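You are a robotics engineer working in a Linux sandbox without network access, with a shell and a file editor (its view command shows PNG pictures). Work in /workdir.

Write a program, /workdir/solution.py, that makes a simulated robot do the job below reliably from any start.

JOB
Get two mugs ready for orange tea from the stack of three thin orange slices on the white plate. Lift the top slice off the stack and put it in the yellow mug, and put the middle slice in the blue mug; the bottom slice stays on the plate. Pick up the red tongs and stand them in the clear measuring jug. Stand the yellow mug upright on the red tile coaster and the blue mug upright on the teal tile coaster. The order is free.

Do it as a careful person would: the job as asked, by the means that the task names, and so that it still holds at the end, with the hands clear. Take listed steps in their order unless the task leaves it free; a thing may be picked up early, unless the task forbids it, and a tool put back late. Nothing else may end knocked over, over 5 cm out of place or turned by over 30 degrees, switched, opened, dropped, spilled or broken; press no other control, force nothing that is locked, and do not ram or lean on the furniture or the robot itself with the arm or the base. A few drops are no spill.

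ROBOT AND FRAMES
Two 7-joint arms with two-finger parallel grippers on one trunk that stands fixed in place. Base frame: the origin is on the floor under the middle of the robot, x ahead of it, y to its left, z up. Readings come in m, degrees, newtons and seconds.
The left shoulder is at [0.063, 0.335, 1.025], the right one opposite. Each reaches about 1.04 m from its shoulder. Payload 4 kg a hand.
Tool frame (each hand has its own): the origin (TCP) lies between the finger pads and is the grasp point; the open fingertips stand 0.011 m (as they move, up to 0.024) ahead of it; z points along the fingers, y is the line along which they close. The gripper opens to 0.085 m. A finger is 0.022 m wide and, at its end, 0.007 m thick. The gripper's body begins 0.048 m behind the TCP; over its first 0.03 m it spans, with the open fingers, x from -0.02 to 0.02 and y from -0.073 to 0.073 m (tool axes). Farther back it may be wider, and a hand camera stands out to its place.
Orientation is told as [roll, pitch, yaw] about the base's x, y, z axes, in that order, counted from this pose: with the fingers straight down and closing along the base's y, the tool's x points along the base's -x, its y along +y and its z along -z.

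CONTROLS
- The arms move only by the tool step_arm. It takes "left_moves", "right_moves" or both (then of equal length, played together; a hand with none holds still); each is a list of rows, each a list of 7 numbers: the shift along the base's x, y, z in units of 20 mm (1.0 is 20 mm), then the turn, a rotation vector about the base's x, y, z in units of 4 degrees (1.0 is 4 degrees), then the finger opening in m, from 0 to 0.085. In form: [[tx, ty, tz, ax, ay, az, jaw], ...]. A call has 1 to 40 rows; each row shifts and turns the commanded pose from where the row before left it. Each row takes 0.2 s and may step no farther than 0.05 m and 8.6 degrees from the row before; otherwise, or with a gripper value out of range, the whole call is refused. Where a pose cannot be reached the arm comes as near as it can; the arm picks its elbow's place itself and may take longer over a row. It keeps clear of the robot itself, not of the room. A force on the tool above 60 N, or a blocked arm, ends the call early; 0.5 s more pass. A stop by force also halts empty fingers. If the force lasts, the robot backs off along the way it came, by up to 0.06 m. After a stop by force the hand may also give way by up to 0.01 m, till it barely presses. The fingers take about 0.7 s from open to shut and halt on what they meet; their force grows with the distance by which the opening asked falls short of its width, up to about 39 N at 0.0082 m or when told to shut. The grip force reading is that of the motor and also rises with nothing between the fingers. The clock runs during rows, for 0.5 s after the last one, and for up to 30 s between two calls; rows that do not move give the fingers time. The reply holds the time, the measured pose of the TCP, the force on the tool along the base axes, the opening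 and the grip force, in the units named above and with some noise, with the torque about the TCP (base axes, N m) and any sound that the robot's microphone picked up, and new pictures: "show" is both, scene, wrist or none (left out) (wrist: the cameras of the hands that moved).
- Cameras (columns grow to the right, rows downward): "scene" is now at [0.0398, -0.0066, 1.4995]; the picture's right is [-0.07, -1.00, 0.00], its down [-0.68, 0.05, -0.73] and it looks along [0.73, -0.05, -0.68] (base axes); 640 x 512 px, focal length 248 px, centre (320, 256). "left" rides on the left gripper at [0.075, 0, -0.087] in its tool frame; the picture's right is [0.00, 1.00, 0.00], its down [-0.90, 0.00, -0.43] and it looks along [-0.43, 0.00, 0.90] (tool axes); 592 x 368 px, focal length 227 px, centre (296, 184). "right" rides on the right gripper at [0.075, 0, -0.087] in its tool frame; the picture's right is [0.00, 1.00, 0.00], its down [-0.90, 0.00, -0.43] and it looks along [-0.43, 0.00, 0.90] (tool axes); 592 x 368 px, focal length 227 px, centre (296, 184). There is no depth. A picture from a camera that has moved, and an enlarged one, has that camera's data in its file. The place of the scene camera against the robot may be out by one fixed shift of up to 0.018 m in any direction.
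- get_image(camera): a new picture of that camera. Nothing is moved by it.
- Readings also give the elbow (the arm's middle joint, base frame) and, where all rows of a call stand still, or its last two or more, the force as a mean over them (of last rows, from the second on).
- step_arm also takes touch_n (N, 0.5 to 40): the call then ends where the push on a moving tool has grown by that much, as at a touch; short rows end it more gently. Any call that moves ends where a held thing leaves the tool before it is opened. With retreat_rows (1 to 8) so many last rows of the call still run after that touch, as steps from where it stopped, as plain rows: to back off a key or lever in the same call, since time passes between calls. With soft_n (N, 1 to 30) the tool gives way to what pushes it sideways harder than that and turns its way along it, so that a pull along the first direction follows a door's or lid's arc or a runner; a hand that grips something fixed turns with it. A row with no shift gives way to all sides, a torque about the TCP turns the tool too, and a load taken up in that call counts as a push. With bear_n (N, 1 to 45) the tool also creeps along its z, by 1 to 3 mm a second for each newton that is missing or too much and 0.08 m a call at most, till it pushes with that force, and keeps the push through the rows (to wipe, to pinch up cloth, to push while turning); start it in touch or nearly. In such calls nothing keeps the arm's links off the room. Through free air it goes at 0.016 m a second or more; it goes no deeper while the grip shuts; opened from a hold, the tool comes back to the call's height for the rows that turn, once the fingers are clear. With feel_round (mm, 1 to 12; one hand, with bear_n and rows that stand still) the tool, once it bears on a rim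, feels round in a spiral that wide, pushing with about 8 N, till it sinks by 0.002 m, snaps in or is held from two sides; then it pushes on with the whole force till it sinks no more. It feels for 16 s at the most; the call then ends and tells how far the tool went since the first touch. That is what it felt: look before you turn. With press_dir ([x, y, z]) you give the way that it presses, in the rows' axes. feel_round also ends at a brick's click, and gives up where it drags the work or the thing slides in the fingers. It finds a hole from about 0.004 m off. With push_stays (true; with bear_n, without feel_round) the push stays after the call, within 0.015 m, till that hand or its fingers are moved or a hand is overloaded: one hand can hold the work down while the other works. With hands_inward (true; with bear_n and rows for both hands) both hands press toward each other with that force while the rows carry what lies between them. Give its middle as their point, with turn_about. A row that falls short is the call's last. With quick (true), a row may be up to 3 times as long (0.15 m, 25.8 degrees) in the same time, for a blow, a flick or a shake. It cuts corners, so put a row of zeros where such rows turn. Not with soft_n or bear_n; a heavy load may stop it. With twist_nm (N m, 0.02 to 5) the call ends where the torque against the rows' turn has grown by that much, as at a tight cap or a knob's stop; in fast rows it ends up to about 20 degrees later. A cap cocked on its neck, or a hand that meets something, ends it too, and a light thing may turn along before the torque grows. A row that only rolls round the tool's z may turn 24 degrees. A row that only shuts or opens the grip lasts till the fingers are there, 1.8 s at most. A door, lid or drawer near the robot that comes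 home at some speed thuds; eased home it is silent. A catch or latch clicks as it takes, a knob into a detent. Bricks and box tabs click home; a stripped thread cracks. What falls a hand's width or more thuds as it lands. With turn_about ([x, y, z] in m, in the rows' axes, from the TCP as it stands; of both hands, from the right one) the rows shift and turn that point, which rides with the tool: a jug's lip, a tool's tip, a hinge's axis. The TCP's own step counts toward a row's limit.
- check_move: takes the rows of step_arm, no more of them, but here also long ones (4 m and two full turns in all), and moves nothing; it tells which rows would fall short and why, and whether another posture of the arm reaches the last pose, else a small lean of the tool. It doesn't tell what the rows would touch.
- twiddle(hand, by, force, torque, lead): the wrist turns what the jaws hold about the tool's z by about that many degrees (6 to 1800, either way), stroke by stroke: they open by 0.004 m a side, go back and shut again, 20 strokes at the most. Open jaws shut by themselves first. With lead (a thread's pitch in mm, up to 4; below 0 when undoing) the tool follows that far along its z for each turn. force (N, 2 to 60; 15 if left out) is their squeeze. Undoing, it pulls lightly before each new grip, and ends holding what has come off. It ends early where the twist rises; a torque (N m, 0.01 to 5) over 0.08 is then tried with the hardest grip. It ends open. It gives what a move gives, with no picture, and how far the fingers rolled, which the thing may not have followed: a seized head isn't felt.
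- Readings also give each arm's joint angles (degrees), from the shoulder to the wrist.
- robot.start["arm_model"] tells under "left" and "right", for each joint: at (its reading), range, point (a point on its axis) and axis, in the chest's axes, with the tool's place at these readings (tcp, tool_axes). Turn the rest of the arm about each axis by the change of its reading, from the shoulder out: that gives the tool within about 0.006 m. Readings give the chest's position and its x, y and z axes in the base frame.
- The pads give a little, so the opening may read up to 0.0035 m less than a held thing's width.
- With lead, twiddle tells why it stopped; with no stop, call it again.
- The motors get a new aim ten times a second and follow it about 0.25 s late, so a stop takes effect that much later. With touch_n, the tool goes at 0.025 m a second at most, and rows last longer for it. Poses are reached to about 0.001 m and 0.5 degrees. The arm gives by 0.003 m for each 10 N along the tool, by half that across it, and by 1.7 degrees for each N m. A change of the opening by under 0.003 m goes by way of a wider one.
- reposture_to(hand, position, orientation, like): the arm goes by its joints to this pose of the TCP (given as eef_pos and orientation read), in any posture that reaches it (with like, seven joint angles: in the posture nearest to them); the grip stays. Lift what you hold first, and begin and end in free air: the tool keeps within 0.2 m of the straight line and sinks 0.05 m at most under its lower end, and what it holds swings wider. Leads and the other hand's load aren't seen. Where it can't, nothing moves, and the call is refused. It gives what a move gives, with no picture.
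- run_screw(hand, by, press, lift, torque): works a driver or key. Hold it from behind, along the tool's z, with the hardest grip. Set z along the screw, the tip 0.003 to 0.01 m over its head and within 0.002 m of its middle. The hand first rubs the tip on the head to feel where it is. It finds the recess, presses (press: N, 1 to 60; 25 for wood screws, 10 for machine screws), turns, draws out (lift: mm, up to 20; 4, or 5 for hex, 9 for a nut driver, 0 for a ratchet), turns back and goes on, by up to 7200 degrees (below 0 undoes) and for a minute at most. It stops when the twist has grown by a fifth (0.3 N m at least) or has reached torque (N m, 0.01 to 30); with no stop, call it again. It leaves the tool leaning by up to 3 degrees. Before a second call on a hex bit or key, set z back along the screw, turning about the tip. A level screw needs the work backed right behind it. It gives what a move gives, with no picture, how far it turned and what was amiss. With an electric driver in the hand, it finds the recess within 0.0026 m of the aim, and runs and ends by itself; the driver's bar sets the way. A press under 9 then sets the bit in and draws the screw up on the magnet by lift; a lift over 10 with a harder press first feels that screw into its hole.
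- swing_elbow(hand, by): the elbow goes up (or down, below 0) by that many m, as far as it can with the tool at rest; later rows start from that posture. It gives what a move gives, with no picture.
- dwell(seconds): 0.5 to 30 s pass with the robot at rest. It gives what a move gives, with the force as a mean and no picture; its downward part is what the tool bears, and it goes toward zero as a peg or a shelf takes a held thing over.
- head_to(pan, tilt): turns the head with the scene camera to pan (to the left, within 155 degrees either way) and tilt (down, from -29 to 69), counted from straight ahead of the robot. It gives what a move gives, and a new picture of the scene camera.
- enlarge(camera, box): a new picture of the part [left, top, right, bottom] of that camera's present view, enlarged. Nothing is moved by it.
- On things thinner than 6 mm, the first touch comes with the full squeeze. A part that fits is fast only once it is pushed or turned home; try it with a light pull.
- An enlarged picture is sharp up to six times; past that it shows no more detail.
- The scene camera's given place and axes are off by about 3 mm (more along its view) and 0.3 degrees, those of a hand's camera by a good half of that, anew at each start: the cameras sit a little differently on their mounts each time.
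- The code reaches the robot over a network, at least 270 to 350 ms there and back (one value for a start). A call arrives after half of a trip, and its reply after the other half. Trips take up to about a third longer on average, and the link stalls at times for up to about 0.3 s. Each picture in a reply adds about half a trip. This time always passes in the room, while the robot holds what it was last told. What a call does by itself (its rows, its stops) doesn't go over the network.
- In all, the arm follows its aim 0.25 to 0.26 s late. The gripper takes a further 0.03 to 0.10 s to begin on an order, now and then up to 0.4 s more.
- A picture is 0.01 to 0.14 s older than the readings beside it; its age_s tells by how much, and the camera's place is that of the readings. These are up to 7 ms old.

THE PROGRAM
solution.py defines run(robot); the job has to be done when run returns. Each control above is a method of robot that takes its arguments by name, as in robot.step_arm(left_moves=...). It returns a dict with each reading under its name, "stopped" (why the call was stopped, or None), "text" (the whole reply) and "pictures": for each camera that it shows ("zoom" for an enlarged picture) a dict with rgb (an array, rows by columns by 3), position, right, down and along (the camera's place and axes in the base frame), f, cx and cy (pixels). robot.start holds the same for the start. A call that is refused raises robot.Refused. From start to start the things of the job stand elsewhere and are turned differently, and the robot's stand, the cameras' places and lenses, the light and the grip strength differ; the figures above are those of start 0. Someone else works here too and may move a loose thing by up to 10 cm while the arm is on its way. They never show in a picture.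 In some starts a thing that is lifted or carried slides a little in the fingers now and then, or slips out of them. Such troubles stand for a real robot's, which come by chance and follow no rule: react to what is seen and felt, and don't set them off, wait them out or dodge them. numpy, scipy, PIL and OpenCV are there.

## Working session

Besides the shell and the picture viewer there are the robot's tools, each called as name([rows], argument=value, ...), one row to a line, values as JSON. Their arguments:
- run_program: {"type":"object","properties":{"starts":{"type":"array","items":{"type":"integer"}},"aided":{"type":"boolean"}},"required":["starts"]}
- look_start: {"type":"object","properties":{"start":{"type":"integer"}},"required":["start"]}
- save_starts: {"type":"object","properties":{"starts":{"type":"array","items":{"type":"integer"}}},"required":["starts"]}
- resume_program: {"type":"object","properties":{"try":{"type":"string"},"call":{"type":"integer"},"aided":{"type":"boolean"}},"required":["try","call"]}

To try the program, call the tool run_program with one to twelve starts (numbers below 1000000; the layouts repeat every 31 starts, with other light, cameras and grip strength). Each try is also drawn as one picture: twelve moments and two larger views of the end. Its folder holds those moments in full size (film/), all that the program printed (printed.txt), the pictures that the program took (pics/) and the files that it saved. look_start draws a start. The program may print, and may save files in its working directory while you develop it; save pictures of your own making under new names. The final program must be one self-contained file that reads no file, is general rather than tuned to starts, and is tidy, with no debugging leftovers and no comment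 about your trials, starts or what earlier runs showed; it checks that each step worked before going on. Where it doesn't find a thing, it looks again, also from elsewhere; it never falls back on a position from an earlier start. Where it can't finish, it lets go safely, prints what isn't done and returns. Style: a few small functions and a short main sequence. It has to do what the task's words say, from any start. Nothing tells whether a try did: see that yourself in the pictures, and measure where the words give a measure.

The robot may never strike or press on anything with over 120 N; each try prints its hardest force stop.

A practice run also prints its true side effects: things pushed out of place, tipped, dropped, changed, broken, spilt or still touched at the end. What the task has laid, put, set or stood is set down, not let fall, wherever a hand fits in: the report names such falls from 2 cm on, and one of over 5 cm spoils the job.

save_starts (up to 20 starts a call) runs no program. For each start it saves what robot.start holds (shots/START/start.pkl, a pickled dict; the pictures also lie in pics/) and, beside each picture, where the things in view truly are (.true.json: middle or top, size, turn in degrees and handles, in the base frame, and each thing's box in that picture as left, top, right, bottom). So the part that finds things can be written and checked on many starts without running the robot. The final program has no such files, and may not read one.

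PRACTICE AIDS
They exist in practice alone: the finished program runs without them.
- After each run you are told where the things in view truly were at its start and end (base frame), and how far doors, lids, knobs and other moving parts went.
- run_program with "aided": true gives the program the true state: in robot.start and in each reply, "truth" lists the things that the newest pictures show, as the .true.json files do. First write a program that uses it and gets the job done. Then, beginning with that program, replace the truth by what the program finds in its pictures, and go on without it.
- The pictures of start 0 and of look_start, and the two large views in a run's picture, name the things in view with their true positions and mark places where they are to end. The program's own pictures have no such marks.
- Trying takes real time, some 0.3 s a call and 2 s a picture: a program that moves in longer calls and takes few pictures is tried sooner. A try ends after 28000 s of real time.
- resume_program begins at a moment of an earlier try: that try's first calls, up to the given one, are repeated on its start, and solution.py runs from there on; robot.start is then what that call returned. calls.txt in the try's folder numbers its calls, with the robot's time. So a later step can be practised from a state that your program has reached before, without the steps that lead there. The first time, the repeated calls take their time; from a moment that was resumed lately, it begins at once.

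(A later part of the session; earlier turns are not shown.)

```bash
cd /workdir; cat src/p1_vision.py; cat src/dev.py; cat mk.sh
```

```text
# ---------------------------------------------------------------- pictures

class View:
    """A picture with its colour maps. `free` is 1 where nothing known hides the counter and what is on it."""

    def __init__(self, picture, shift=0.0, cast=None):
        self.eye, self.focal = np.array(picture["position"]) + shift, picture["f"]
        self.centre = np.array([picture["cx"], picture["cy"]]) - 0.5
        lens = np.c_[np.eye(3, 2) * self.focal, np.append(self.centre, 1)]
        self.matrix = lens @ np.array([picture[axis] for axis in ("right", "down", "along")])
        self.log = np.log(cv2.GaussianBlur(picture["rgb"].astype(np.float32), (0, 0), 0.6) + 8)
        self.light = self.log.mean(2)
        self.free = np.ones_like(self.light)
        chroma = self.log[..., :2] - self.log[..., 1:]
        self.cast = self.counter_value(chroma) if cast is None else cast
        a, b = np.moveaxis(chroma - self.cast, 2, 0)
        warm, orange = ramp(b - a, 0.05, 0.2) * ramp(b, 0.1, 0.25), ramp(a - 0.1 * b, 0.065, 0.135)
        self.colour = {"red": ramp(a - 0.4 * b, 0.17, 0.38), "teal": ramp(b - a, 0.12, 0.3) * ramp(-a, 0.2, 0.35),
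                       "blue": ramp(-a - b, 0.4, 0.65) * ramp(a - b, -0.2, -0.1),
                       "yellow": warm * (1 - orange), "orange": warm * orange, "ruddy": a + b}

    def counter_value(self, image):
        """The image's usual value on the bare counter; colours are taken against the counter's hue."""
        patch = (0, WORK_MIDDLE, WORK_HALF - (0.1, 0.3), 0.01)
        brown = self.overhead(self.log[..., 0] - self.log[..., 2], *patch) > 0.15
        return np.median(self.overhead(image, *patch)[brown], 0)

    def pixels(self, points):
        ray = (points - self.eye) @ self.matrix.T
        return ray[..., :2] / np.maximum(ray[..., 2:], 1e-3)

    def sample(self, image, points):
        """The image's values where these points of the room appear, 0 outside of it."""
        u, v = np.moveaxis(self.pixels(points), -1, 0)
        return map_coordinates(image, [v, u], order=1)

    def overhead(self, image, height, middle, half, step, border=cv2.BORDER_CONSTANT):
        """The image laid onto a level plane: rows run along x, columns along y."""
        corner = np.append(middle[:2] - half, COUNTER + height)
        warp = self.matrix @ np.column_stack([(0, step, 0), (step, 0, 0), corner - self.eye])
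        rows, columns = np.rint(2 * np.broadcast_to(half, 2) / step).astype(int) + 1
        return cv2.warpPerspective(image, warp, (columns, rows), borderMode=border,
                                   flags=cv2.INTER_LINEAR | cv2.WARP_INVERSE_MAP)

    def masked(self, outlines):
        view = copy(self)
        view.free = self.free.copy()
        for outline in outlines:
            cv2.fillPoly(view.free, [np.rint(outline).astype(np.int32)], 0.0)
        return view

    def past_fingers(self, jaw):
        """This view of a hand camera with its own fingers left out."""
        finger = np.array([(-0.4, 1.2), (-0.4, 0.56), (-0.02, 0.56), (-0.02, 0.06), (0.13, 0.06), (0.33, 0.3),
                           (0.62, 0.38), (1.7, 1.2)]) + (4 * jaw, 0)
        return self.masked(finger * (side, 1) * self.focal + self.centre for side in (1, -1))

    def without(self, *bodies):
        """This view with what these bodies hide left out. A body is a pose and its balls."""
        spokes = 1.4 * np.vstack([np.eye(3), -np.eye(3)])
        clouds = [carried(frame, balls)[:, None] + balls[:, 3, None, None] * spokes for frame, balls in bodies if len(balls)]
        return self.masked(cv2.convexHull(np.float32(self.pixels(cloud.reshape(-1, 3)).clip(-2000, 2000))) for cloud in clouds)

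    def beside_mugs(self, feet):
        return self.without(*[(pose(foot, np.eye(3)), MUG_WALL) for foot in feet])

    def sharpened(self):
        """This view with only its thin lines and edges left, and not its patches of light."""
        view = copy(self)
        view.log = self.log - cv2.GaussianBlur(self.log, (0, 0), 1.2)
        return view

    def tint(self, colour):
        return self.colour[colour] * self.free

    def along_edges(self, lines):
        """How well each straight row of points runs along an edge of the picture, from -1 (across) to 1."""
        cosine, sine = edge_angles(self.log, 1, self.free, 0.04)
        du, dv = np.moveaxis(self.pixels(lines[..., -1:, :]) - self.pixels(lines[..., :1, :]), -1, 0)
        twice = 2 * np.arctan2(du, dv)
        return -(self.sample(cosine, lines) * np.cos(twice) + self.sample(sine, lines) * np.sin(twice)).mean(-1)


def edge_angles(image, gain, free, faint):
    """Cosine and sine of twice the angle across the image's edges, from down to right; small where they are faint."""
    down, right = (cv2.Sobel(image, -1, *order, scale=gain / 8) for order in ((0, 1), (1, 0)))
    dd, rr, dr = (cv2.transform(square, np.ones((1, 3))) for square in (down * down, right * right, down * right))
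    scale = free / (dd + rr + faint ** 2)
    return (dd - rr) * scale, 2 * dr * scale


@dataclass
class Search:
    """A grid of places on the counter; its methods rate all of them at once."""
    middle: np.ndarray
    half: np.ndarray
    step: float
    reach: float = 0.075  # how far round a place its rating looks

    def __post_init__(self):
        self.pad = int(self.reach / self.step)

    def flat(self, view, image, height, border=cv2.BORDER_CONSTANT):
        return view.overhead(image, height, self.middle, self.half + self.pad * self.step, self.step, border)

    def cells(self, reach):
        n = int(reach / self.step) + 1
        return np.mgrid[-n:n + 1, -n:n + 1] * self.step

    def within(self, distance, limit):
        return ramp(limit - distance, -self.step, self.step)

    def band(self, inner, outer):
        """A ring-shaped weight that sums to 1."""
        radius = np.hypot(*self.cells(outer))
        weight = self.within(radius, outer) - self.within(radius, inner)
        return weight / weight.sum()

    def correlate(self, image, kernel):
        full = cv2.filter2D(np.float32(image), cv2.CV_32F, kernel, borderType=cv2.BORDER_CONSTANT)
        return full[self.pad:-self.pad, self.pad:-self.pad]

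    def share(self, view, colour, height, inner, outer):
        """How much of a ring at this height has the colour."""
        return self.correlate(self.flat(view, view.tint(colour), height), self.band(inner, outer))

    def verdict(self, views, colour, height):
        """A map of this height: 1 where the views show the colour, -1 where they show another, 0 where it is hidden."""
        seen = sum(self.flat(view, view.free, height) for view in views)
        return (2 * sum(self.flat(view, view.tint(colour), height) for view in views) - seen) / seen.clip(1)

    def circle(self, view, height, inner, outer, faint):
        """How much of a ring at this height lies on edges that run along it."""
        pixel = np.linalg.norm(view.eye - np.append(self.middle[:2], COUNTER + height)) / view.focal
        flat = self.flat(view, cv2.GaussianBlur(view.log, (0, 0), 0.4 * self.step / pixel), height, cv2.BORDER_REPLICATE)
        cosine, sine = edge_angles(flat, max(pixel / self.step, 1), self.flat(view, view.free, height), faint)
        weight, (x, y) = self.band(inner, outer), self.cells(outer)
        twice = 2 * np.arctan2(y, x)
        return (self.correlate(cosine, weight * np.cos(twice)) + self.correlate(sine, weight * np.sin(twice))).clip(0)

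    def off(self, boxes, distance):
        """True at the places that are at least this far from all the boxes."""
        x, y = (m + np.arange(np.rint(2 * h / self.step) + 1) * self.step - h
                for m, h in zip(self.middle, np.broadcast_to(self.half, 2)))
        return (gaps(np.stack(np.broadcast_arrays(x[:, None], y, COUNTER), -1), boxes) >= distance).all(-1)

    def best(self, rating, turn=0.0):
        cell = np.unravel_index(np.argmax(rating), rating.shape)
        place = self.middle[:2] - self.half + np.array(cell) * self.step
        return Thing(np.append(place, COUNTER), turn, float(rating[cell]))

    def best_turned(self, image, kernel, turns):
        """The best place and turn for a kernel that is given as a function of the turn."""
        return max((self.best(self.correlate(image, kernel(turn)), turn) for turn in turns), key=lambda t: t.match)

    def turned(self, reach, turn):
        """The cells of a kernel in the axes of a turned thing."""
        (x, y), (c, s, _) = self.cells(reach), heading(turn)
        return c * x + s * y, c * y - s * x


def search_area(near, within, step):
    return Search(WORK_MIDDLE, WORK_HALF, step) if near is None else Search(near, within, step)


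def locate(rate, near, within):
    """The best place for a rating, anywhere or near a point: first coarsely, then finely."""
    coarse = search_area(near, within, 0.0025 if near is None else 0.002)
    fine = Search(coarse.best(rate(coarse)).at, 0.004, 0.0005)
    return fine.best(rate(fine))


def camera_shift(views, tools):
    """How far a hand camera sits from its given place (tool axes), told by the lit sides of the open pads."""
    y0, y1, z0, z1 = 0.0435, 0.0495, -0.0259, 0.0086
    edges = [(y, z, dy, 0) for y, dy in ((y0, 1), (y1, -1)) for z in np.linspace(z0, z1, 12)[1:-1]]
    edges += [(y, z, 0, dz) for z, dz in ((z0, 1), (z1, -1)) for y in np.linspace(y0, y1, 7)[1:-1]]
    points = np.array([(0.011, side * y, z) for y, z, _, _ in edges for side in (1, -1)])
    inward = np.array([(0, side * dy, dz) for _, _, dy, dz in edges for side in (1, -1)]) * 0.0008
    shift = np.zeros(3)
    for step, count in ((0.001, 7), (0.00025, 5)):
        shifts = shift + step * np.array(list(product(range(-count, count + 1), repeat=3)))
        contrast = 0
        for view, tool in zip(views, tools):
            inside, outside = (view.sample(view.light, (points + s - shifts[:, None]) @ tool[:3, :3].T + tool[:3, 3])
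                               for s in (inward, -inward))
            contrast += np.tanh(2 * (inside - outside)).mean(1)
        shift = shifts[np.argmax(contrast)]
    return shift


# ---------------------------------------------------------------- finding the things

def find_mug(views, colour, near, within, foot=0.0):
    """An upright mug: a round rim above a wall of its colour. Its turn is the handle's direction."""
    def rate(search):
        def in_view(view):
            rim = search.circle(view, foot + MUG_HEIGHT, 0.0362, 0.0402, 0.12)
            wall = np.max([search.share(view, colour, foot + h, 0.036, 0.040) for h in (0.05, 0.089)], 0)
            inside = search.share(view, colour, foot + MUG_HEIGHT, 0.026, 0.033)
            return rim * ramp(wall - 0.7 * inside, 0.02, 0.25)
        return np.max([in_view(view) for view in views], 0)

    mug = locate(rate, near, within)
    mug.at = mug.at + foot * UP
    turns = np.arange(-180, 180, 4.0)
    handle = np.array([(0.050, 0.078), (0.060, 0.078), (0.069, 0.073), (0.073, 0.064),
                       (0.073, 0.052), (0.070, 0.040), (0.062, 0.032), (0.052, 0.028)])
    points = mug.at + heading(turns)[:, None] * handle[:, :1] + handle[:, 1:] * UP
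    votes = sum(view.sample((view.colour[colour] - 0.12) * view.beside_mugs([mug.at]).free, points).sum(1) for view in views)
    mug.turn = turns[np.argmax(votes + np.roll(votes, 1) + np.roll(votes, -1))]
    return mug


def find_coaster(views, colour, near, within):
    """A square of this colour round a white ring. Its match is that of the part that is not hidden."""
    def fit(search, turns):
        def tile(turn):
            x, y = search.turned(1.42 * TILE_HALF, turn)
            weight = search.within(np.maximum(abs(x), abs(y)), TILE_HALF) - search.within(np.hypot(x, y), 0.027)
            return weight / weight.sum()

        verdict = search.verdict(views, colour, TILE_HEIGHT)
        best = search.best_turned(verdict, tile, turns)
        return replace(best, match=best.match / max(search.correlate(verdict != 0, tile(best.turn)).max(), 0.25))

    rough = fit(search_area(near, within, 0.003), np.arange(0, 90, 7.5))
    return fit(Search(rough.at, 0.006, 0.001), rough.turn + np.arange(-6, 7, 2))


def find_jug(views, taken, near, within):
    """The clear jug: its faint rim above the ring of its base. Its turn is the handle's direction."""
    def rate(search):
        both = sum(search.circle(view, JUG_HEIGHT, JUG_RADIUS - 0.002, JUG_RADIUS + 0.002, 0.015)
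                   * search.circle(view, 0.004, 0.039, 0.049, 0.015) for view in sharp)
        return np.sqrt(both) * search.off(taken, 0.035)

    sharp = [view.sharpened() for view in views]
    jug = locate(rate, near, within)
    handle = [((0.064, 0.010, 0.126), (0.086, 0.010, 0.126), 2), ((0.091, 0.008, 0.115), (0.089, 0.008, 0.03), 1)]
    spout = [((-0.052, 0.028, 0.145), (-0.069, 0.007, 0.145), 1), ((-0.058, 0.004, 0.145), (-0.055, 0.02, 0.145), -0.5)]
    turns = np.arange(-180, 180, 3.0)
    frames = pose(jug.at, turned(UP, turns))
    lines = np.array([carried(frames, np.linspace(start, end, 12) * (1, side, 1))
                      for start, end, _ in handle + spout for side in (1, -1)])
    votes = np.repeat([weight for *_, weight in handle + spout], 2) @ sum(view.along_edges(lines) for view in views)
    jug.turn = turns[np.argmax(votes + np.roll(votes, 1) + np.roll(votes, -1))]
    return jug


def find_tongs(views, near, within):
    """The tongs lying open: two thin red arms that meet. Their turn points from the hinge to the tips."""
    along = np.r_[np.arange(-0.112, 0.033, 0.004), np.arange(0.038, 0.078, 0.008), np.arange(0.08, 0.13, 0.004)]
    red = np.where((along < 0.034) | (along > 0.079), 1.0, -0.5)
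    marks = [(s, side * (tongs_half_gap(s) + out), weight * share) for s, weight in zip(along, red)
             for side in (1, -1) for out, share in ((0, 1), (0.017, -0.8 * (weight > 0)))]
    marks += [(s, 0, 2.0) for s in (-0.14, -0.133, -0.126)] + [(s, 0, -1.5) for s in np.arange(0.03, 0.13, 0.008)]
    marks = np.array(marks)
    weights, height = marks[:, 2] / marks[:, 2].clip(0).sum(), TONGS_AXIS
    search = search_area(near, within, 0.004)
    soft = [cv2.GaussianBlur(view.tint("red"), (0, 0), 1.0) for view in views]

    def outline(turn):
        return marks[:, :1] * heading(turn) + marks[:, 1:2] * heading(turn + 90)

    def kernel(turn):
        cells = np.zeros((81, 81), np.float32)
        np.add.at(cells, tuple((40 + np.rint(outline(turn)[:, :2] / search.step).astype(int)).T), weights)
        return cells

    def misfit(change):
        points = rough.at + (change[0], change[1], height) + outline(rough.turn + 500 * change[2])
        return -np.max([view.sample(image, points) for view, image in zip(views, soft)], 0) @ weights

    redness = np.max([search.flat(view, image, height) for view, image in zip(views, soft)], 0)
    rough = search.best_turned(cv2.GaussianBlur(redness, (0, 0), 0.7), kernel, np.arange(-180, 180, 3.0))
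    fit = minimize(misfit, np.zeros(3), method="Nelder-Mead",
                   options={"initial_simplex": 0.003 * np.eye(4, 3), "xatol": 1e-4, "fatol": 1e-3})
    return Thing(rough.at + (fit.x[0], fit.x[1], 0), rough.turn + 500 * fit.x[2], -fit.fun)


def find_slices(views, top, taken, near, within):
    """The orange outline of a slice or stack that is about this high. Its place is the middle of its face."""
    def rate(search):
        verdict = search.verdict(views, "orange", (top + PLATE_FLOOR) / 2)
        around = search.correlate(verdict.clip(0), search.band(SLICE_RADIUS, SLICE_RADIUS + 0.01))
        return (search.correlate(verdict, search.band(-1, SLICE_RADIUS)) - around) * search.off(taken, 0.06)

    found = locate(rate, near, within)
    return replace(found, at=found.at + top * UP)


def find_plate(views, near, within):
    search = replace(search_area(near, within, 0.003), reach=PLATE_RADIUS + 0.01)
    return search.best(np.max([search.circle(view, PLATE_HEIGHT, PLATE_RADIUS - 0.003, PLATE_RADIUS + 0.001, 0.2)
                               for view in views], 0))


def find_tray(views):
    """The tray of bottles, by its dark right wall on the lighter counter. Its place is the middle of that wall."""
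    search = Search(WORK_MIDDLE + (0, 0.3), np.array([0.1, 0.4]), 0.004, TRAY_LENGTH / 2 + 0.04)
    dark = [ramp(view.counter_value(view.light) - view.light, 0.45, 0.9) for view in views]
    darkness = sum(search.flat(view, (2 * image - 1) * view.free, 0) for view, image in zip(views, dark)).clip(-1, 1)
    x, y = search.cells(TRAY_LENGTH / 2 + 0.03)
    wall = (abs(x) < TRAY_LENGTH / 2) & (y >= 0) & (y < 0.04)
    beside = (y > -0.03) & (y < 0.04) & ~wall
    return search.best(search.correlate(darkness, (wall / wall.sum() - beside / beside.sum()) / 2))


def find_stood_tongs(views, jug):
    """The tongs standing in the jug on either end: two red arms that rise from its floor and lean on its rim."""
    along = np.r_[np.arange(-0.13, 0.033, 0.008), np.arange(0.085, 0.13, 0.008)]
    arms = np.array([(s, side * tongs_half_gap(s), 0) for s in along for side in (1, -1)])
    soft = [cv2.GaussianBlur(view.tint("red"), (0, 0), 1.5) for view in views]

    def redness(end, x, y, toward, lean, spin):
        frames = pose(jug.at + np.stack([x, y, JUG_FLOOR + 0 * x], -1),
                      turned(heading(toward + 90), lean) @ turned(UP, spin) @ turned(LEFT, 90 * end))
        points = carried(frames, arms - (TONGS_TIP if end > 0 else TONGS_HINGE) * AHEAD)
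        seen = sum(view.sample(view.free, points) for view in views)
        return (sum(view.sample(image, points) for view, image in zip(views, soft)) / np.maximum(seen, 1)).mean(-1)

    feet = np.arange(-0.036, 0.04, 0.012)
    ways = cases(feet, feet, range(0, 360, 10), range(12, 36, 4), range(0, 180, 30))
    ways = ways[:, apart(ways[:2].T + np.tan(np.radians(ways[3, :, None])) * 0.138 * heading(ways[2])[:, :2], 0 * UP) < 0.06]
    return replace(jug, match=max(redness(end, *ways).max() for end in (1, -1)))


def disc(middle, radius):
    """Points that fill a level circle."""
    x, y = cases(*[np.linspace(-radius, radius, 41)] * 2)
    return (middle + np.c_[x, y, 0 * x])[np.hypot(x, y) <= radius]


def rim_match(view, mug):
    """How plainly the view shows this mug's rim at its place."""
    return Search(mug.at, 0.008, 0.001).circle(view, mug.at[2] - COUNTER + MUG_HEIGHT, 0.0362, 0.0402, 0.12).max()


def ruddiness(view, mug):
    """How warm the colour on this mug's floor is, seen from above."""
    return np.median(view.sample(view.colour["ruddy"], disc(mug.at + 0.014 * UP, 0.022)))




# ================================================================ development wrapper (not part of the final program)
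import time as _time, traceback as _tb, json as _json
CLOCK_CAP = 900
def _log(*a):
    open("log.txt", "a").write(" ".join(str(x) for x in a) + "\n")
def _r(v, k=1000): return "[" + " ".join("%.0f" % (k * x) if k == 1 else "%.1f" % (k * x) for x in np.ravel(v)) + "]"
class _Cap(Exception): pass
class _Proxy:
    def __init__(s, robot):
        s.r = robot; s.start = robot.start; s.Refused = robot.Refused; s.aided = "truth" in robot.start; s.known = []; s.n = 0; s.clock = 0; s.truth(robot.start)
    def truth(s, o, side=None):
        for t in o.get("truth", []):
            if not any(n in t["name"] for n in ("mug", "slice", "coaster", "jug", "tongs", "plate")) or "rattan" in t["name"] or "drawer" in t["name"]: continue
            same = [k for k in s.known if k["name"] == t["name"]]
            d = [np.linalg.norm(np.subtract(k["centre"], t["centre"])) + abs(k.get("tilt", 0) - t.get("tilt", 0)) / 1000 for k in same]
            if not d or min(d) > 0.0019:
                extra = ""
                if side:
                    M = pose(o[side + "_eef_pos"], Rotation.from_euler("xyz", o[side + "_orientation"], degrees=True).as_matrix() @ np.diag([-1., 1, -1]))
                    c = (np.linalg.inv(M) @ np.append(t["centre"], 1))[:3]
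                    extra = "tool " + _r(c) if np.linalg.norm(c) < .2 else "dist %.2f" % np.linalg.norm(c)
                _log("      T", t["name"], t["centre"], "yaw", t.get("yaw"), "tilt", t.get("tilt"), t.get("foot_top_z"), extra)
                cap = {"orange slice": 3, "mug": 2, "tile coaster": 2}.get(t["name"], 1)
                now = [u["centre"] for u in o["truth"] if u["name"] == t["name"]]
                if len(same) >= cap:
                    gone = [k for k in same if not any(np.linalg.norm(np.subtract(k["centre"], c)) < .0019 for c in now)] or same
                    s.known.remove(min(gone, key=lambda k: np.linalg.norm(np.subtract(k["centre"], t["centre"]))))
                s.known.append(t)
    def step_arm(s, **kw):
        if s.clock > CLOCK_CAP: raise _Cap()
        side = "left" if "left_moves" in kw else "right"; rows = np.array(kw[side + "_moves"]); s.n += 1
        arm = [a for a in _ARMS if a.side == side][0]
        o = s.r.step_arm(**kw); s.clock = o["clock"]
        notes = [l for l in o["text"].split("\n") if "out of reach" in l or "sound" in l or "heard" in l]
        if "left_moves" in kw and "right_moves" in kw:
            _log(s.n, "t%.0f" % o["clock"], "both", len(rows), o["left_eef_pos"], o["right_eef_pos"], "J", _r(o["left_joint angles"], 1), _r(o["right_joint angles"], 1), (o["stopped"] or "")[:110], *notes)
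        else:
            _log(s.n, "t%.0f" % o["clock"], side[0], len(rows), "touch" if "touch_n" in kw else "look" if "show" in kw else "", np.round(o[side + "_eef_pos"], 3), "err", _r(o[side + "_eef_pos"] - spot(arm.aim)), "jaw %.3f w %.4f g %.0f" % (rows[-1, -1], o[side + "_width"], o[side + "_gripper_force"]), "F", _r(o[side + "_force"], 1), "J", _r(o[side + "_joint angles"], 1), (o["stopped"] or "")[:110], *notes)
        s.truth(o, side); return o
    def __getattr__(s, name):
        def call(**kw):
            s.n += 1
            try: o = getattr(s.r, name)(**kw)
            except s.Refused as e:
                _log(s.n, name, kw.get("hand"), "REFUSED stopped", str(e)[:160]); raise
            h = kw.get("hand")
            _log(s.n, "t%.0f" % o.get("clock", 0), name, h, *(("J", _r(o[h + "_joint angles"], 1), o[h + "_eef_pos"]) if h else ()), o.get("stopped") or ""); s.truth(o); return o
        return call
_ARMS = []
def _wrap(cls, name, after=None, before=None):
    f = getattr(cls, name)
    def g(self, *a, **k):
        if before: before(self, *a, **k)
        t = _time.process_time(); o = f(self, *a, **k)
        if after: after(self, o, _time.process_time() - t, *a, **k)
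        return o
    setattr(cls, name, g)
def _desc(p):
    z = p[:3, 2]; return "%s az%.0f t%.0f xaz%.0f" % (np.round(spot(p), 3), bearing(z), np.degrees(np.arccos(np.clip(-z[2], -1, 1))), bearing(p[:3, 0]))
_wrap(Arm, "__init__", lambda s, o, t, *a: _ARMS.append(s))
_wrap(Cell, "find", lambda s, o, t, name, views, near=None, within=0: _log("    F", name, np.round(o.at, 4), "%.0f m%.2f" % (o.turn, o.match), "" if near is None else "d" + _r(o.at - near), "%.1fs" % t) if o.match > .1 or len(views) > 2 else None)
_wrap(Errand, "plan", lambda s, o, t, arm, keep=None: _log("  PLAN", arm.side, "%.2f" % o[0], _desc(o[1]), "%.1fs" % t))
_wrap(Errand, "best_place", lambda s, o, t: _log("  PLACE", _desc(o), "%.1fs" % t))
_wrap(Errand, "carry_out", lambda s, o, t: _log("END", o), lambda s: _log("ERRAND", s.words))
_wrap(Cell, "survey", None, lambda s, *a, **k: _log("SURVEY", k))
_wrap(Trouble, "__init__", None, lambda s, *a: _log("TROUBLE", *a))
_wrap(SliceErrand, "feel_top", lambda s, o, t, *a: _log("  TOP %.4f" % o, np.round(a[0][:2], 4)))
def _logged(name, text):
    f = globals()[name]
    def g(*a, **k):
        o = f(*a, **k); _log("  V", name, text(o)); return o
    globals()[name] = g
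_logged("find_stood_tongs", lambda o: "%.2f" % o.match)
_logged("rim_match", lambda o: "%.2f" % o)
_logged("ruddiness", lambda o: "%.2f" % o)
_run = run
def run(robot):
    open("log.txt", "w")
    try: _run(_Proxy(robot))
    except BaseException as e:
        if not isinstance(e, Exception): raise
        _log(_tb.format_exc()); print(_tb.format_exc()[-600:])
#!/bin/sh
cat src/p0_head.py src/p1_vision.py src/p2_arm.py src/p3_job.py > core.py
if [ "$1" = dev ]; then cat core.py src/dev.py > solution.py; elif [ "$1" = final ]; then cp core.py solution.py; fi
```

```bash
cd /workdir; cat tq.py; grep tongs tq_j.out | cut -c1-200
```

```text
"""planner + IK replica on known and jittered layouts"""
import pickle,core as S,numpy as np,time,sys,ik
from tp import Fake,desc
def raise_elbow(q):
    q=np.radians(q); G=ik.fk(q)[0]
    for _ in range(25):
        T,ps,ax=ik.fk(q); J=np.vstack([np.cross(ax,T[:3,3]-ps).T,ax.T]); n=np.linalg.svd(J)[2][-1]
        g=sum(np.cross(ax[i],ps[3]-ps[i])[2]*n[i] for i in range(3))
        if abs(g)<.02: break
        q=ik.solve(np.clip(q+.08*n*np.sign(g),ik.LIM[:,0],ik.LIM[:,1]),G)[0]
    return np.degrees(q)
class Sim:
    def __init__(s,arm): s.arm=arm; s.q=np.array(S.REST_JOINTS,float); s.e=0; s.gap=9; s.Q=[]
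    def go(s,stops,boxes):
        Q,e=ik.follow(s.q,list(stops),.03,s.arm.side); s.q=Q[-1]; s.e=max(s.e,e); s.Q+=list(Q); s.arm.aim=stops[-1]
        for q in Q[::2]:
            ps=ik.fk(np.radians(q))[1]; pts=np.vstack([np.linspace(ps[1],ps[3],5),np.linspace(ps[3],ps[5],5)])*[1,1 if s.arm.side=='left' else -1,1]
            s.gap=min(s.gap,S.gaps(pts,boxes).min()-.055)
def trial(L,tag,quiet=False):
    cell=S.Cell.__new__(S.Cell); cell.arms=[S.Arm(Fake(),h) for h in('left','right')]; cell.filled=set()
    cell.things={k:S.Thing(v[0].copy(),v[1]) for k,v in L.items()}
    slices=[S.SliceErrand(cell,'stack',m,'') for m in S.MUGS]; mugs=[S.MugErrand(cell,m,c,'') for m,c in zip(S.MUGS,S.COASTERS)]
    mugs.sort(key=lambda e:-cell.things[e.goal].at[0]); ways=[]
    for e in slices+mugs+[S.TongsErrand(cell,'tongs','jug','')]:
        t=time.time(); e.tries=1
        for a in cell.arms: a.aim=a.rest; a.load=a.load[:0]; a.jaw=.085
        arm,pl=min(((a,e.plan(a)) for a in cell.arms),key=lambda c:c[1][0]); cost,g,arm.jaw,e.held=pl; e.arm=arm; sim=Sim(arm)
        msg=''
        try:
            if cost>=50: raise S.Trouble('no plan')
            B=cell.boxes(); sim.go(arm.route(S.aloft(e.standoff(g)),B),B); sim.q=raise_elbow(sim.q)
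            sim.go([e.standoff(g),g,S.raised(g,e.lift)],B); arm.jaw={'S':.055,'M':.078,'T':.014}[type(e).__name__[0]]
            arm.load=np.c_[S.carried(e.held,e.body),e.body[:,3]]; p=e.best_place(); B=cell.boxes(e.load); a0=arm.aim
            w=arm.route(S.raised(p,e.entry),B); W=S.spot(np.concatenate([a0[None],w])); ln=np.linalg.norm(np.diff(W,axis=0),axis=1).sum(); ways.append(W)
            sim.go([*w,p,e.retreat(p),S.aloft(e.retreat(p))],B)
            fr=g@e.held; Q=np.array(sim.Q)
            msg='%s | %s rise %.2f len %.2f xmin %.2f'%(desc(g),desc(p),W[:,2].max()-W[0,2],ln,W[1:3,0].min())
            if isinstance(e,S.SliceErrand): cell.filled.add(e.goal); cell.things['stack'].at[2]-=.008
            elif isinstance(e,S.MugErrand): f=p@e.held; cell.things[e.load]=S.Thing(S.spot(f),S.bearing(f[:3,0]))
            else:
                msg+=' tips' if fr[:3,0]@S.heading(cell.things['tongs'].turn)>0 else ' HINGE'
                msg+=' roll %.0f'%np.degrees(np.arcsin(g[2,1]))
                cell.things['tongs stood']=cell.things['jug']; del cell.things['tongs']
            msg+=' | J2 %.0f J3 %.0f J5 %.0f J6 %.0f J7 %.0f gap %.2f'%(Q[:,1].max(),abs(Q[:,2]).max(),abs(Q[:,4]).max(),Q[:,5].min(),abs(Q[:,6]).max(),sim.gap)
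            if sim.e>.002: msg+=' !!! short %.3f'%sim.e
            if sim.gap<.02: msg+=' !!! link'
            sim.e=0; sim.gap=9
            arm.load=arm.load[:0]; arm.jaw=.085; B=cell.boxes(); sim.go(arm.route(arm.rest.copy(),B),B)
            if sim.e>.002: msg+=' (back short)'
            if sim.gap<.02: msg+=' !!! link back'
        except S.Trouble as x: msg+=' !!! '+str(x)
        if not quiet or '!!!' in msg: print(tag,e.load[:6],e.goal[:6],arm.side[0],'%.1f'%cost,msg,flush=True)
    return ways
def jitter(L,rng,amount=.045):
    for _ in range(500):
        M={k:(v[0].copy(),v[1]) for k,v in L.items()}
        for k in M:
            if k in('tray','stack'): continue
            d=np.append(rng.uniform(-amount,amount,2),0); M[k]=(M[k][0]+d,rng.uniform(-180,180) if k!='plate' else 0.)
            if k=='plate': M['stack']=(M['stack'][0]+d,0.)
        ok=all(M[k][0][0]>lo for k,lo in(('jug',.46),('yellow mug',.44),('blue mug',.44),('plate',.5))) and all(v[0][0]<1.0 for v in M.values())
        x,y=np.mgrid[.35:1.15:.01,-.6:.6:.01]; pts=np.stack([x,y,0*x],-1).reshape(-1,3); n=0
        for k,v in M.items():
            if k=='stack': continue
            b=S.boxes_of({k:S.Thing(*v)}); b[:,7]=-1; n=n+(S.gaps(pts,b).min(1)<.012)
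        if ok and n.max()<=1: return M
if __name__=='__main__':
    L=pickle.load(open('layouts.pkl','rb'))
    if sys.argv[1:2]==['j']:
        for seed in range(int(sys.argv[2]),int(sys.argv[3])):
            rng=np.random.default_rng(seed); M=jitter(L[list(L)[seed%len(L)]],rng)
            if M: trial(M,'j%d'%seed)
    else:
        for s in L:
            if len(sys.argv)<2 or str(s) in sys.argv: trial(L[s],s)
j0 tongs jug l 2.2 az -28 t 25 r  -0 | az  60 t 48 r 180 rise 0.28 len 0.51 xmin 0.58 tips roll 0 | J2 46 J3 30 J5 56 J6 29 J7 90 gap 0.13
j1 tongs jug l 2.7 az  22 t 25 r   0 | az -60 t 48 r 180 rise 0.28 len 0.41 xmin 0.47 HINGE roll 0 | J2 34 J3 15 J5 47 J6 29 J7 82 gap 0.15
j2 tongs jug l 3.0 az  39 t 27 r  21 | az  60 t 82 r 180 rise 0.27 len 0.34 xmin 0.43 tips roll -9 | J2 39 J3 43 J5 76 J6 34 J7 78 gap 0.17 !!! short 0.004 (back short)
j3 tongs jug l 252.9  !!! no plan
j4 tongs jug l 2.4 az -60 t 25 r  -0 | az  75 t 48 r 180 rise 0.28 len 0.43 xmin 0.55 HINGE roll 0 | J2 50 J3 36 J5 49 J6 30 J7 82 gap 0.10
j5 tongs jug l 2.7 az  55 t 25 r  -0 | az -90 t 48 r-180 rise 0.28 len 0.49 xmin 0.57 HINGE roll 0 | J2 54 J3 21 J5 40 J6 30 J7 103 gap 0.15
j6 tongs jug l 2.2 az   8 t 25 r   0 | az -75 t 48 r-180 rise 0.28 len 0.60 xmin 0.55 tips roll 0 | J2 43 J3 39 J5 46 J6 29 J7 91 gap 0.16
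j7 tongs jug l 2.3 az   2 t 15 r   0 | az -90 t 58 r-180 rise 0.28 len 0.46 xmin 0.60 tips roll 0 | J2 43 J3 22 J5 52 J6 29 J7 80 gap 0.12
j8 tongs jug l 2.7 az  36 t 25 r  -0 | az -60 t 48 r-180 rise 0.28 len 0.46 xmin 0.53 HINGE roll 0 | J2 44 J3 7 J5 49 J6 30 J7 85 gap 0.19
j9 tongs jug l 3.9 az -66 t 28 r-150 | az  30 t 48 r  -0 rise 0.28 len 0.52 xmin 0.63 HINGE roll 14 | J2 55 J3 9 J5 61 J6 33 J7 98 gap 0.14
j10 tongs jug l 3.4 az -70 t 36 r  12 | az  75 t 38 r 180 rise 0.28 len 0.47 xmin 0.56 HINGE roll -7 | J2 59 J3 49 J5 38 J6 30 J7 98 gap 0.12
j11 tongs jug l 2.2 az  45 t 25 r  -0 | az -45 t 82 r 180 rise 0.27 len 0.61 xmin 0.48 tips roll 0 | J2 55 J3 20 J5 72 J6 30 J7 76 gap 0.18
j12 tongs jug l 3.5 az 176 t  5 r-180 | az  60 t 78 r 180 rise 0.27 len 0.32 xmin 0.52 tips roll 0 | J2 43 J3 23 J5 80 J6 32 J7 60 gap 0.17 (back short)
j13 tongs jug l 221.6  !!! no plan
j14 tongs jug l 2.9 az  73 t 26 r 164 | az -30 t 48 r  -0 rise 0.28 len 0.65 xmin 0.49 HINGE roll -7 | J2 56 J3 36 J5 60 J6 30 J7 102 gap 0.17
j15 tongs jug l 3.1 az -29 t 25 r  -0 | az  30 t 82 r 180 rise 0.27 len 0.72 xmin 0.44 HINGE roll 0 | J2 51 J3 27 J5 83 J6 30 J7 56 gap 0.11
j16 tongs jug l 2.5 az -80 t 35 r   0 | az  60 t 38 r-180 rise 0.28 len 0.37 xmin 0.57 tips roll 0 | J2 58 J3 42 J5 41 J6 28 J7 98 gap 0.12
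j17 tongs jug l 1.9 az -66 t 25 r   0 | az  90 t 48 r-180 rise 0.28 len 0.40 xmin 0.46 tips roll 0 | J2 46 J3 36 J5 48 J6 29 J7 88 gap 0.08
j18 tongs jug l 2.4 az  50 t 35 r 180 | az -30 t 38 r  -0 rise 0.28 len 0.44 xmin 0.60 tips roll -0 | J2 40 J3 57 J5 59 J6 35 J7 96 gap 0.17
j19 tongs jug l 240.3  !!! no plan
j20 tongs jug l 2.5 az -44 t 15 r   0 | az  75 t 58 r 180 rise 0.28 len 0.36 xmin 0.52 tips roll 0 | J2 46 J3 27 J5 59 J6 29 J7 74 gap 0.15
j21 tongs jug l 2.8 az -68 t 25 r   0 | az  60 t 48 r 180 rise 0.28 len 0.34 xmin 0.57 HINGE roll 0 | J2 47 J3 36 J5 49 J6 29 J7 89 gap 0.12
j22 tongs jug l 2.9 az -97 t  5 r  -0 | az  75 t 68 r 180 rise 0.27 len 0.50 xmin 0.54 tips roll 0 | J2 51 J3 39 J5 67 J6 30 J7 70 gap 0.20
j23 tongs jug l 2.2 az -24 t 25 r   0 | az -75 t 82 r-180 rise 0.27 len 0.44 xmin 0.47 tips roll 0 | J2 46 J3 26 J5 72 J6 29 J7 56 gap 0.08
```

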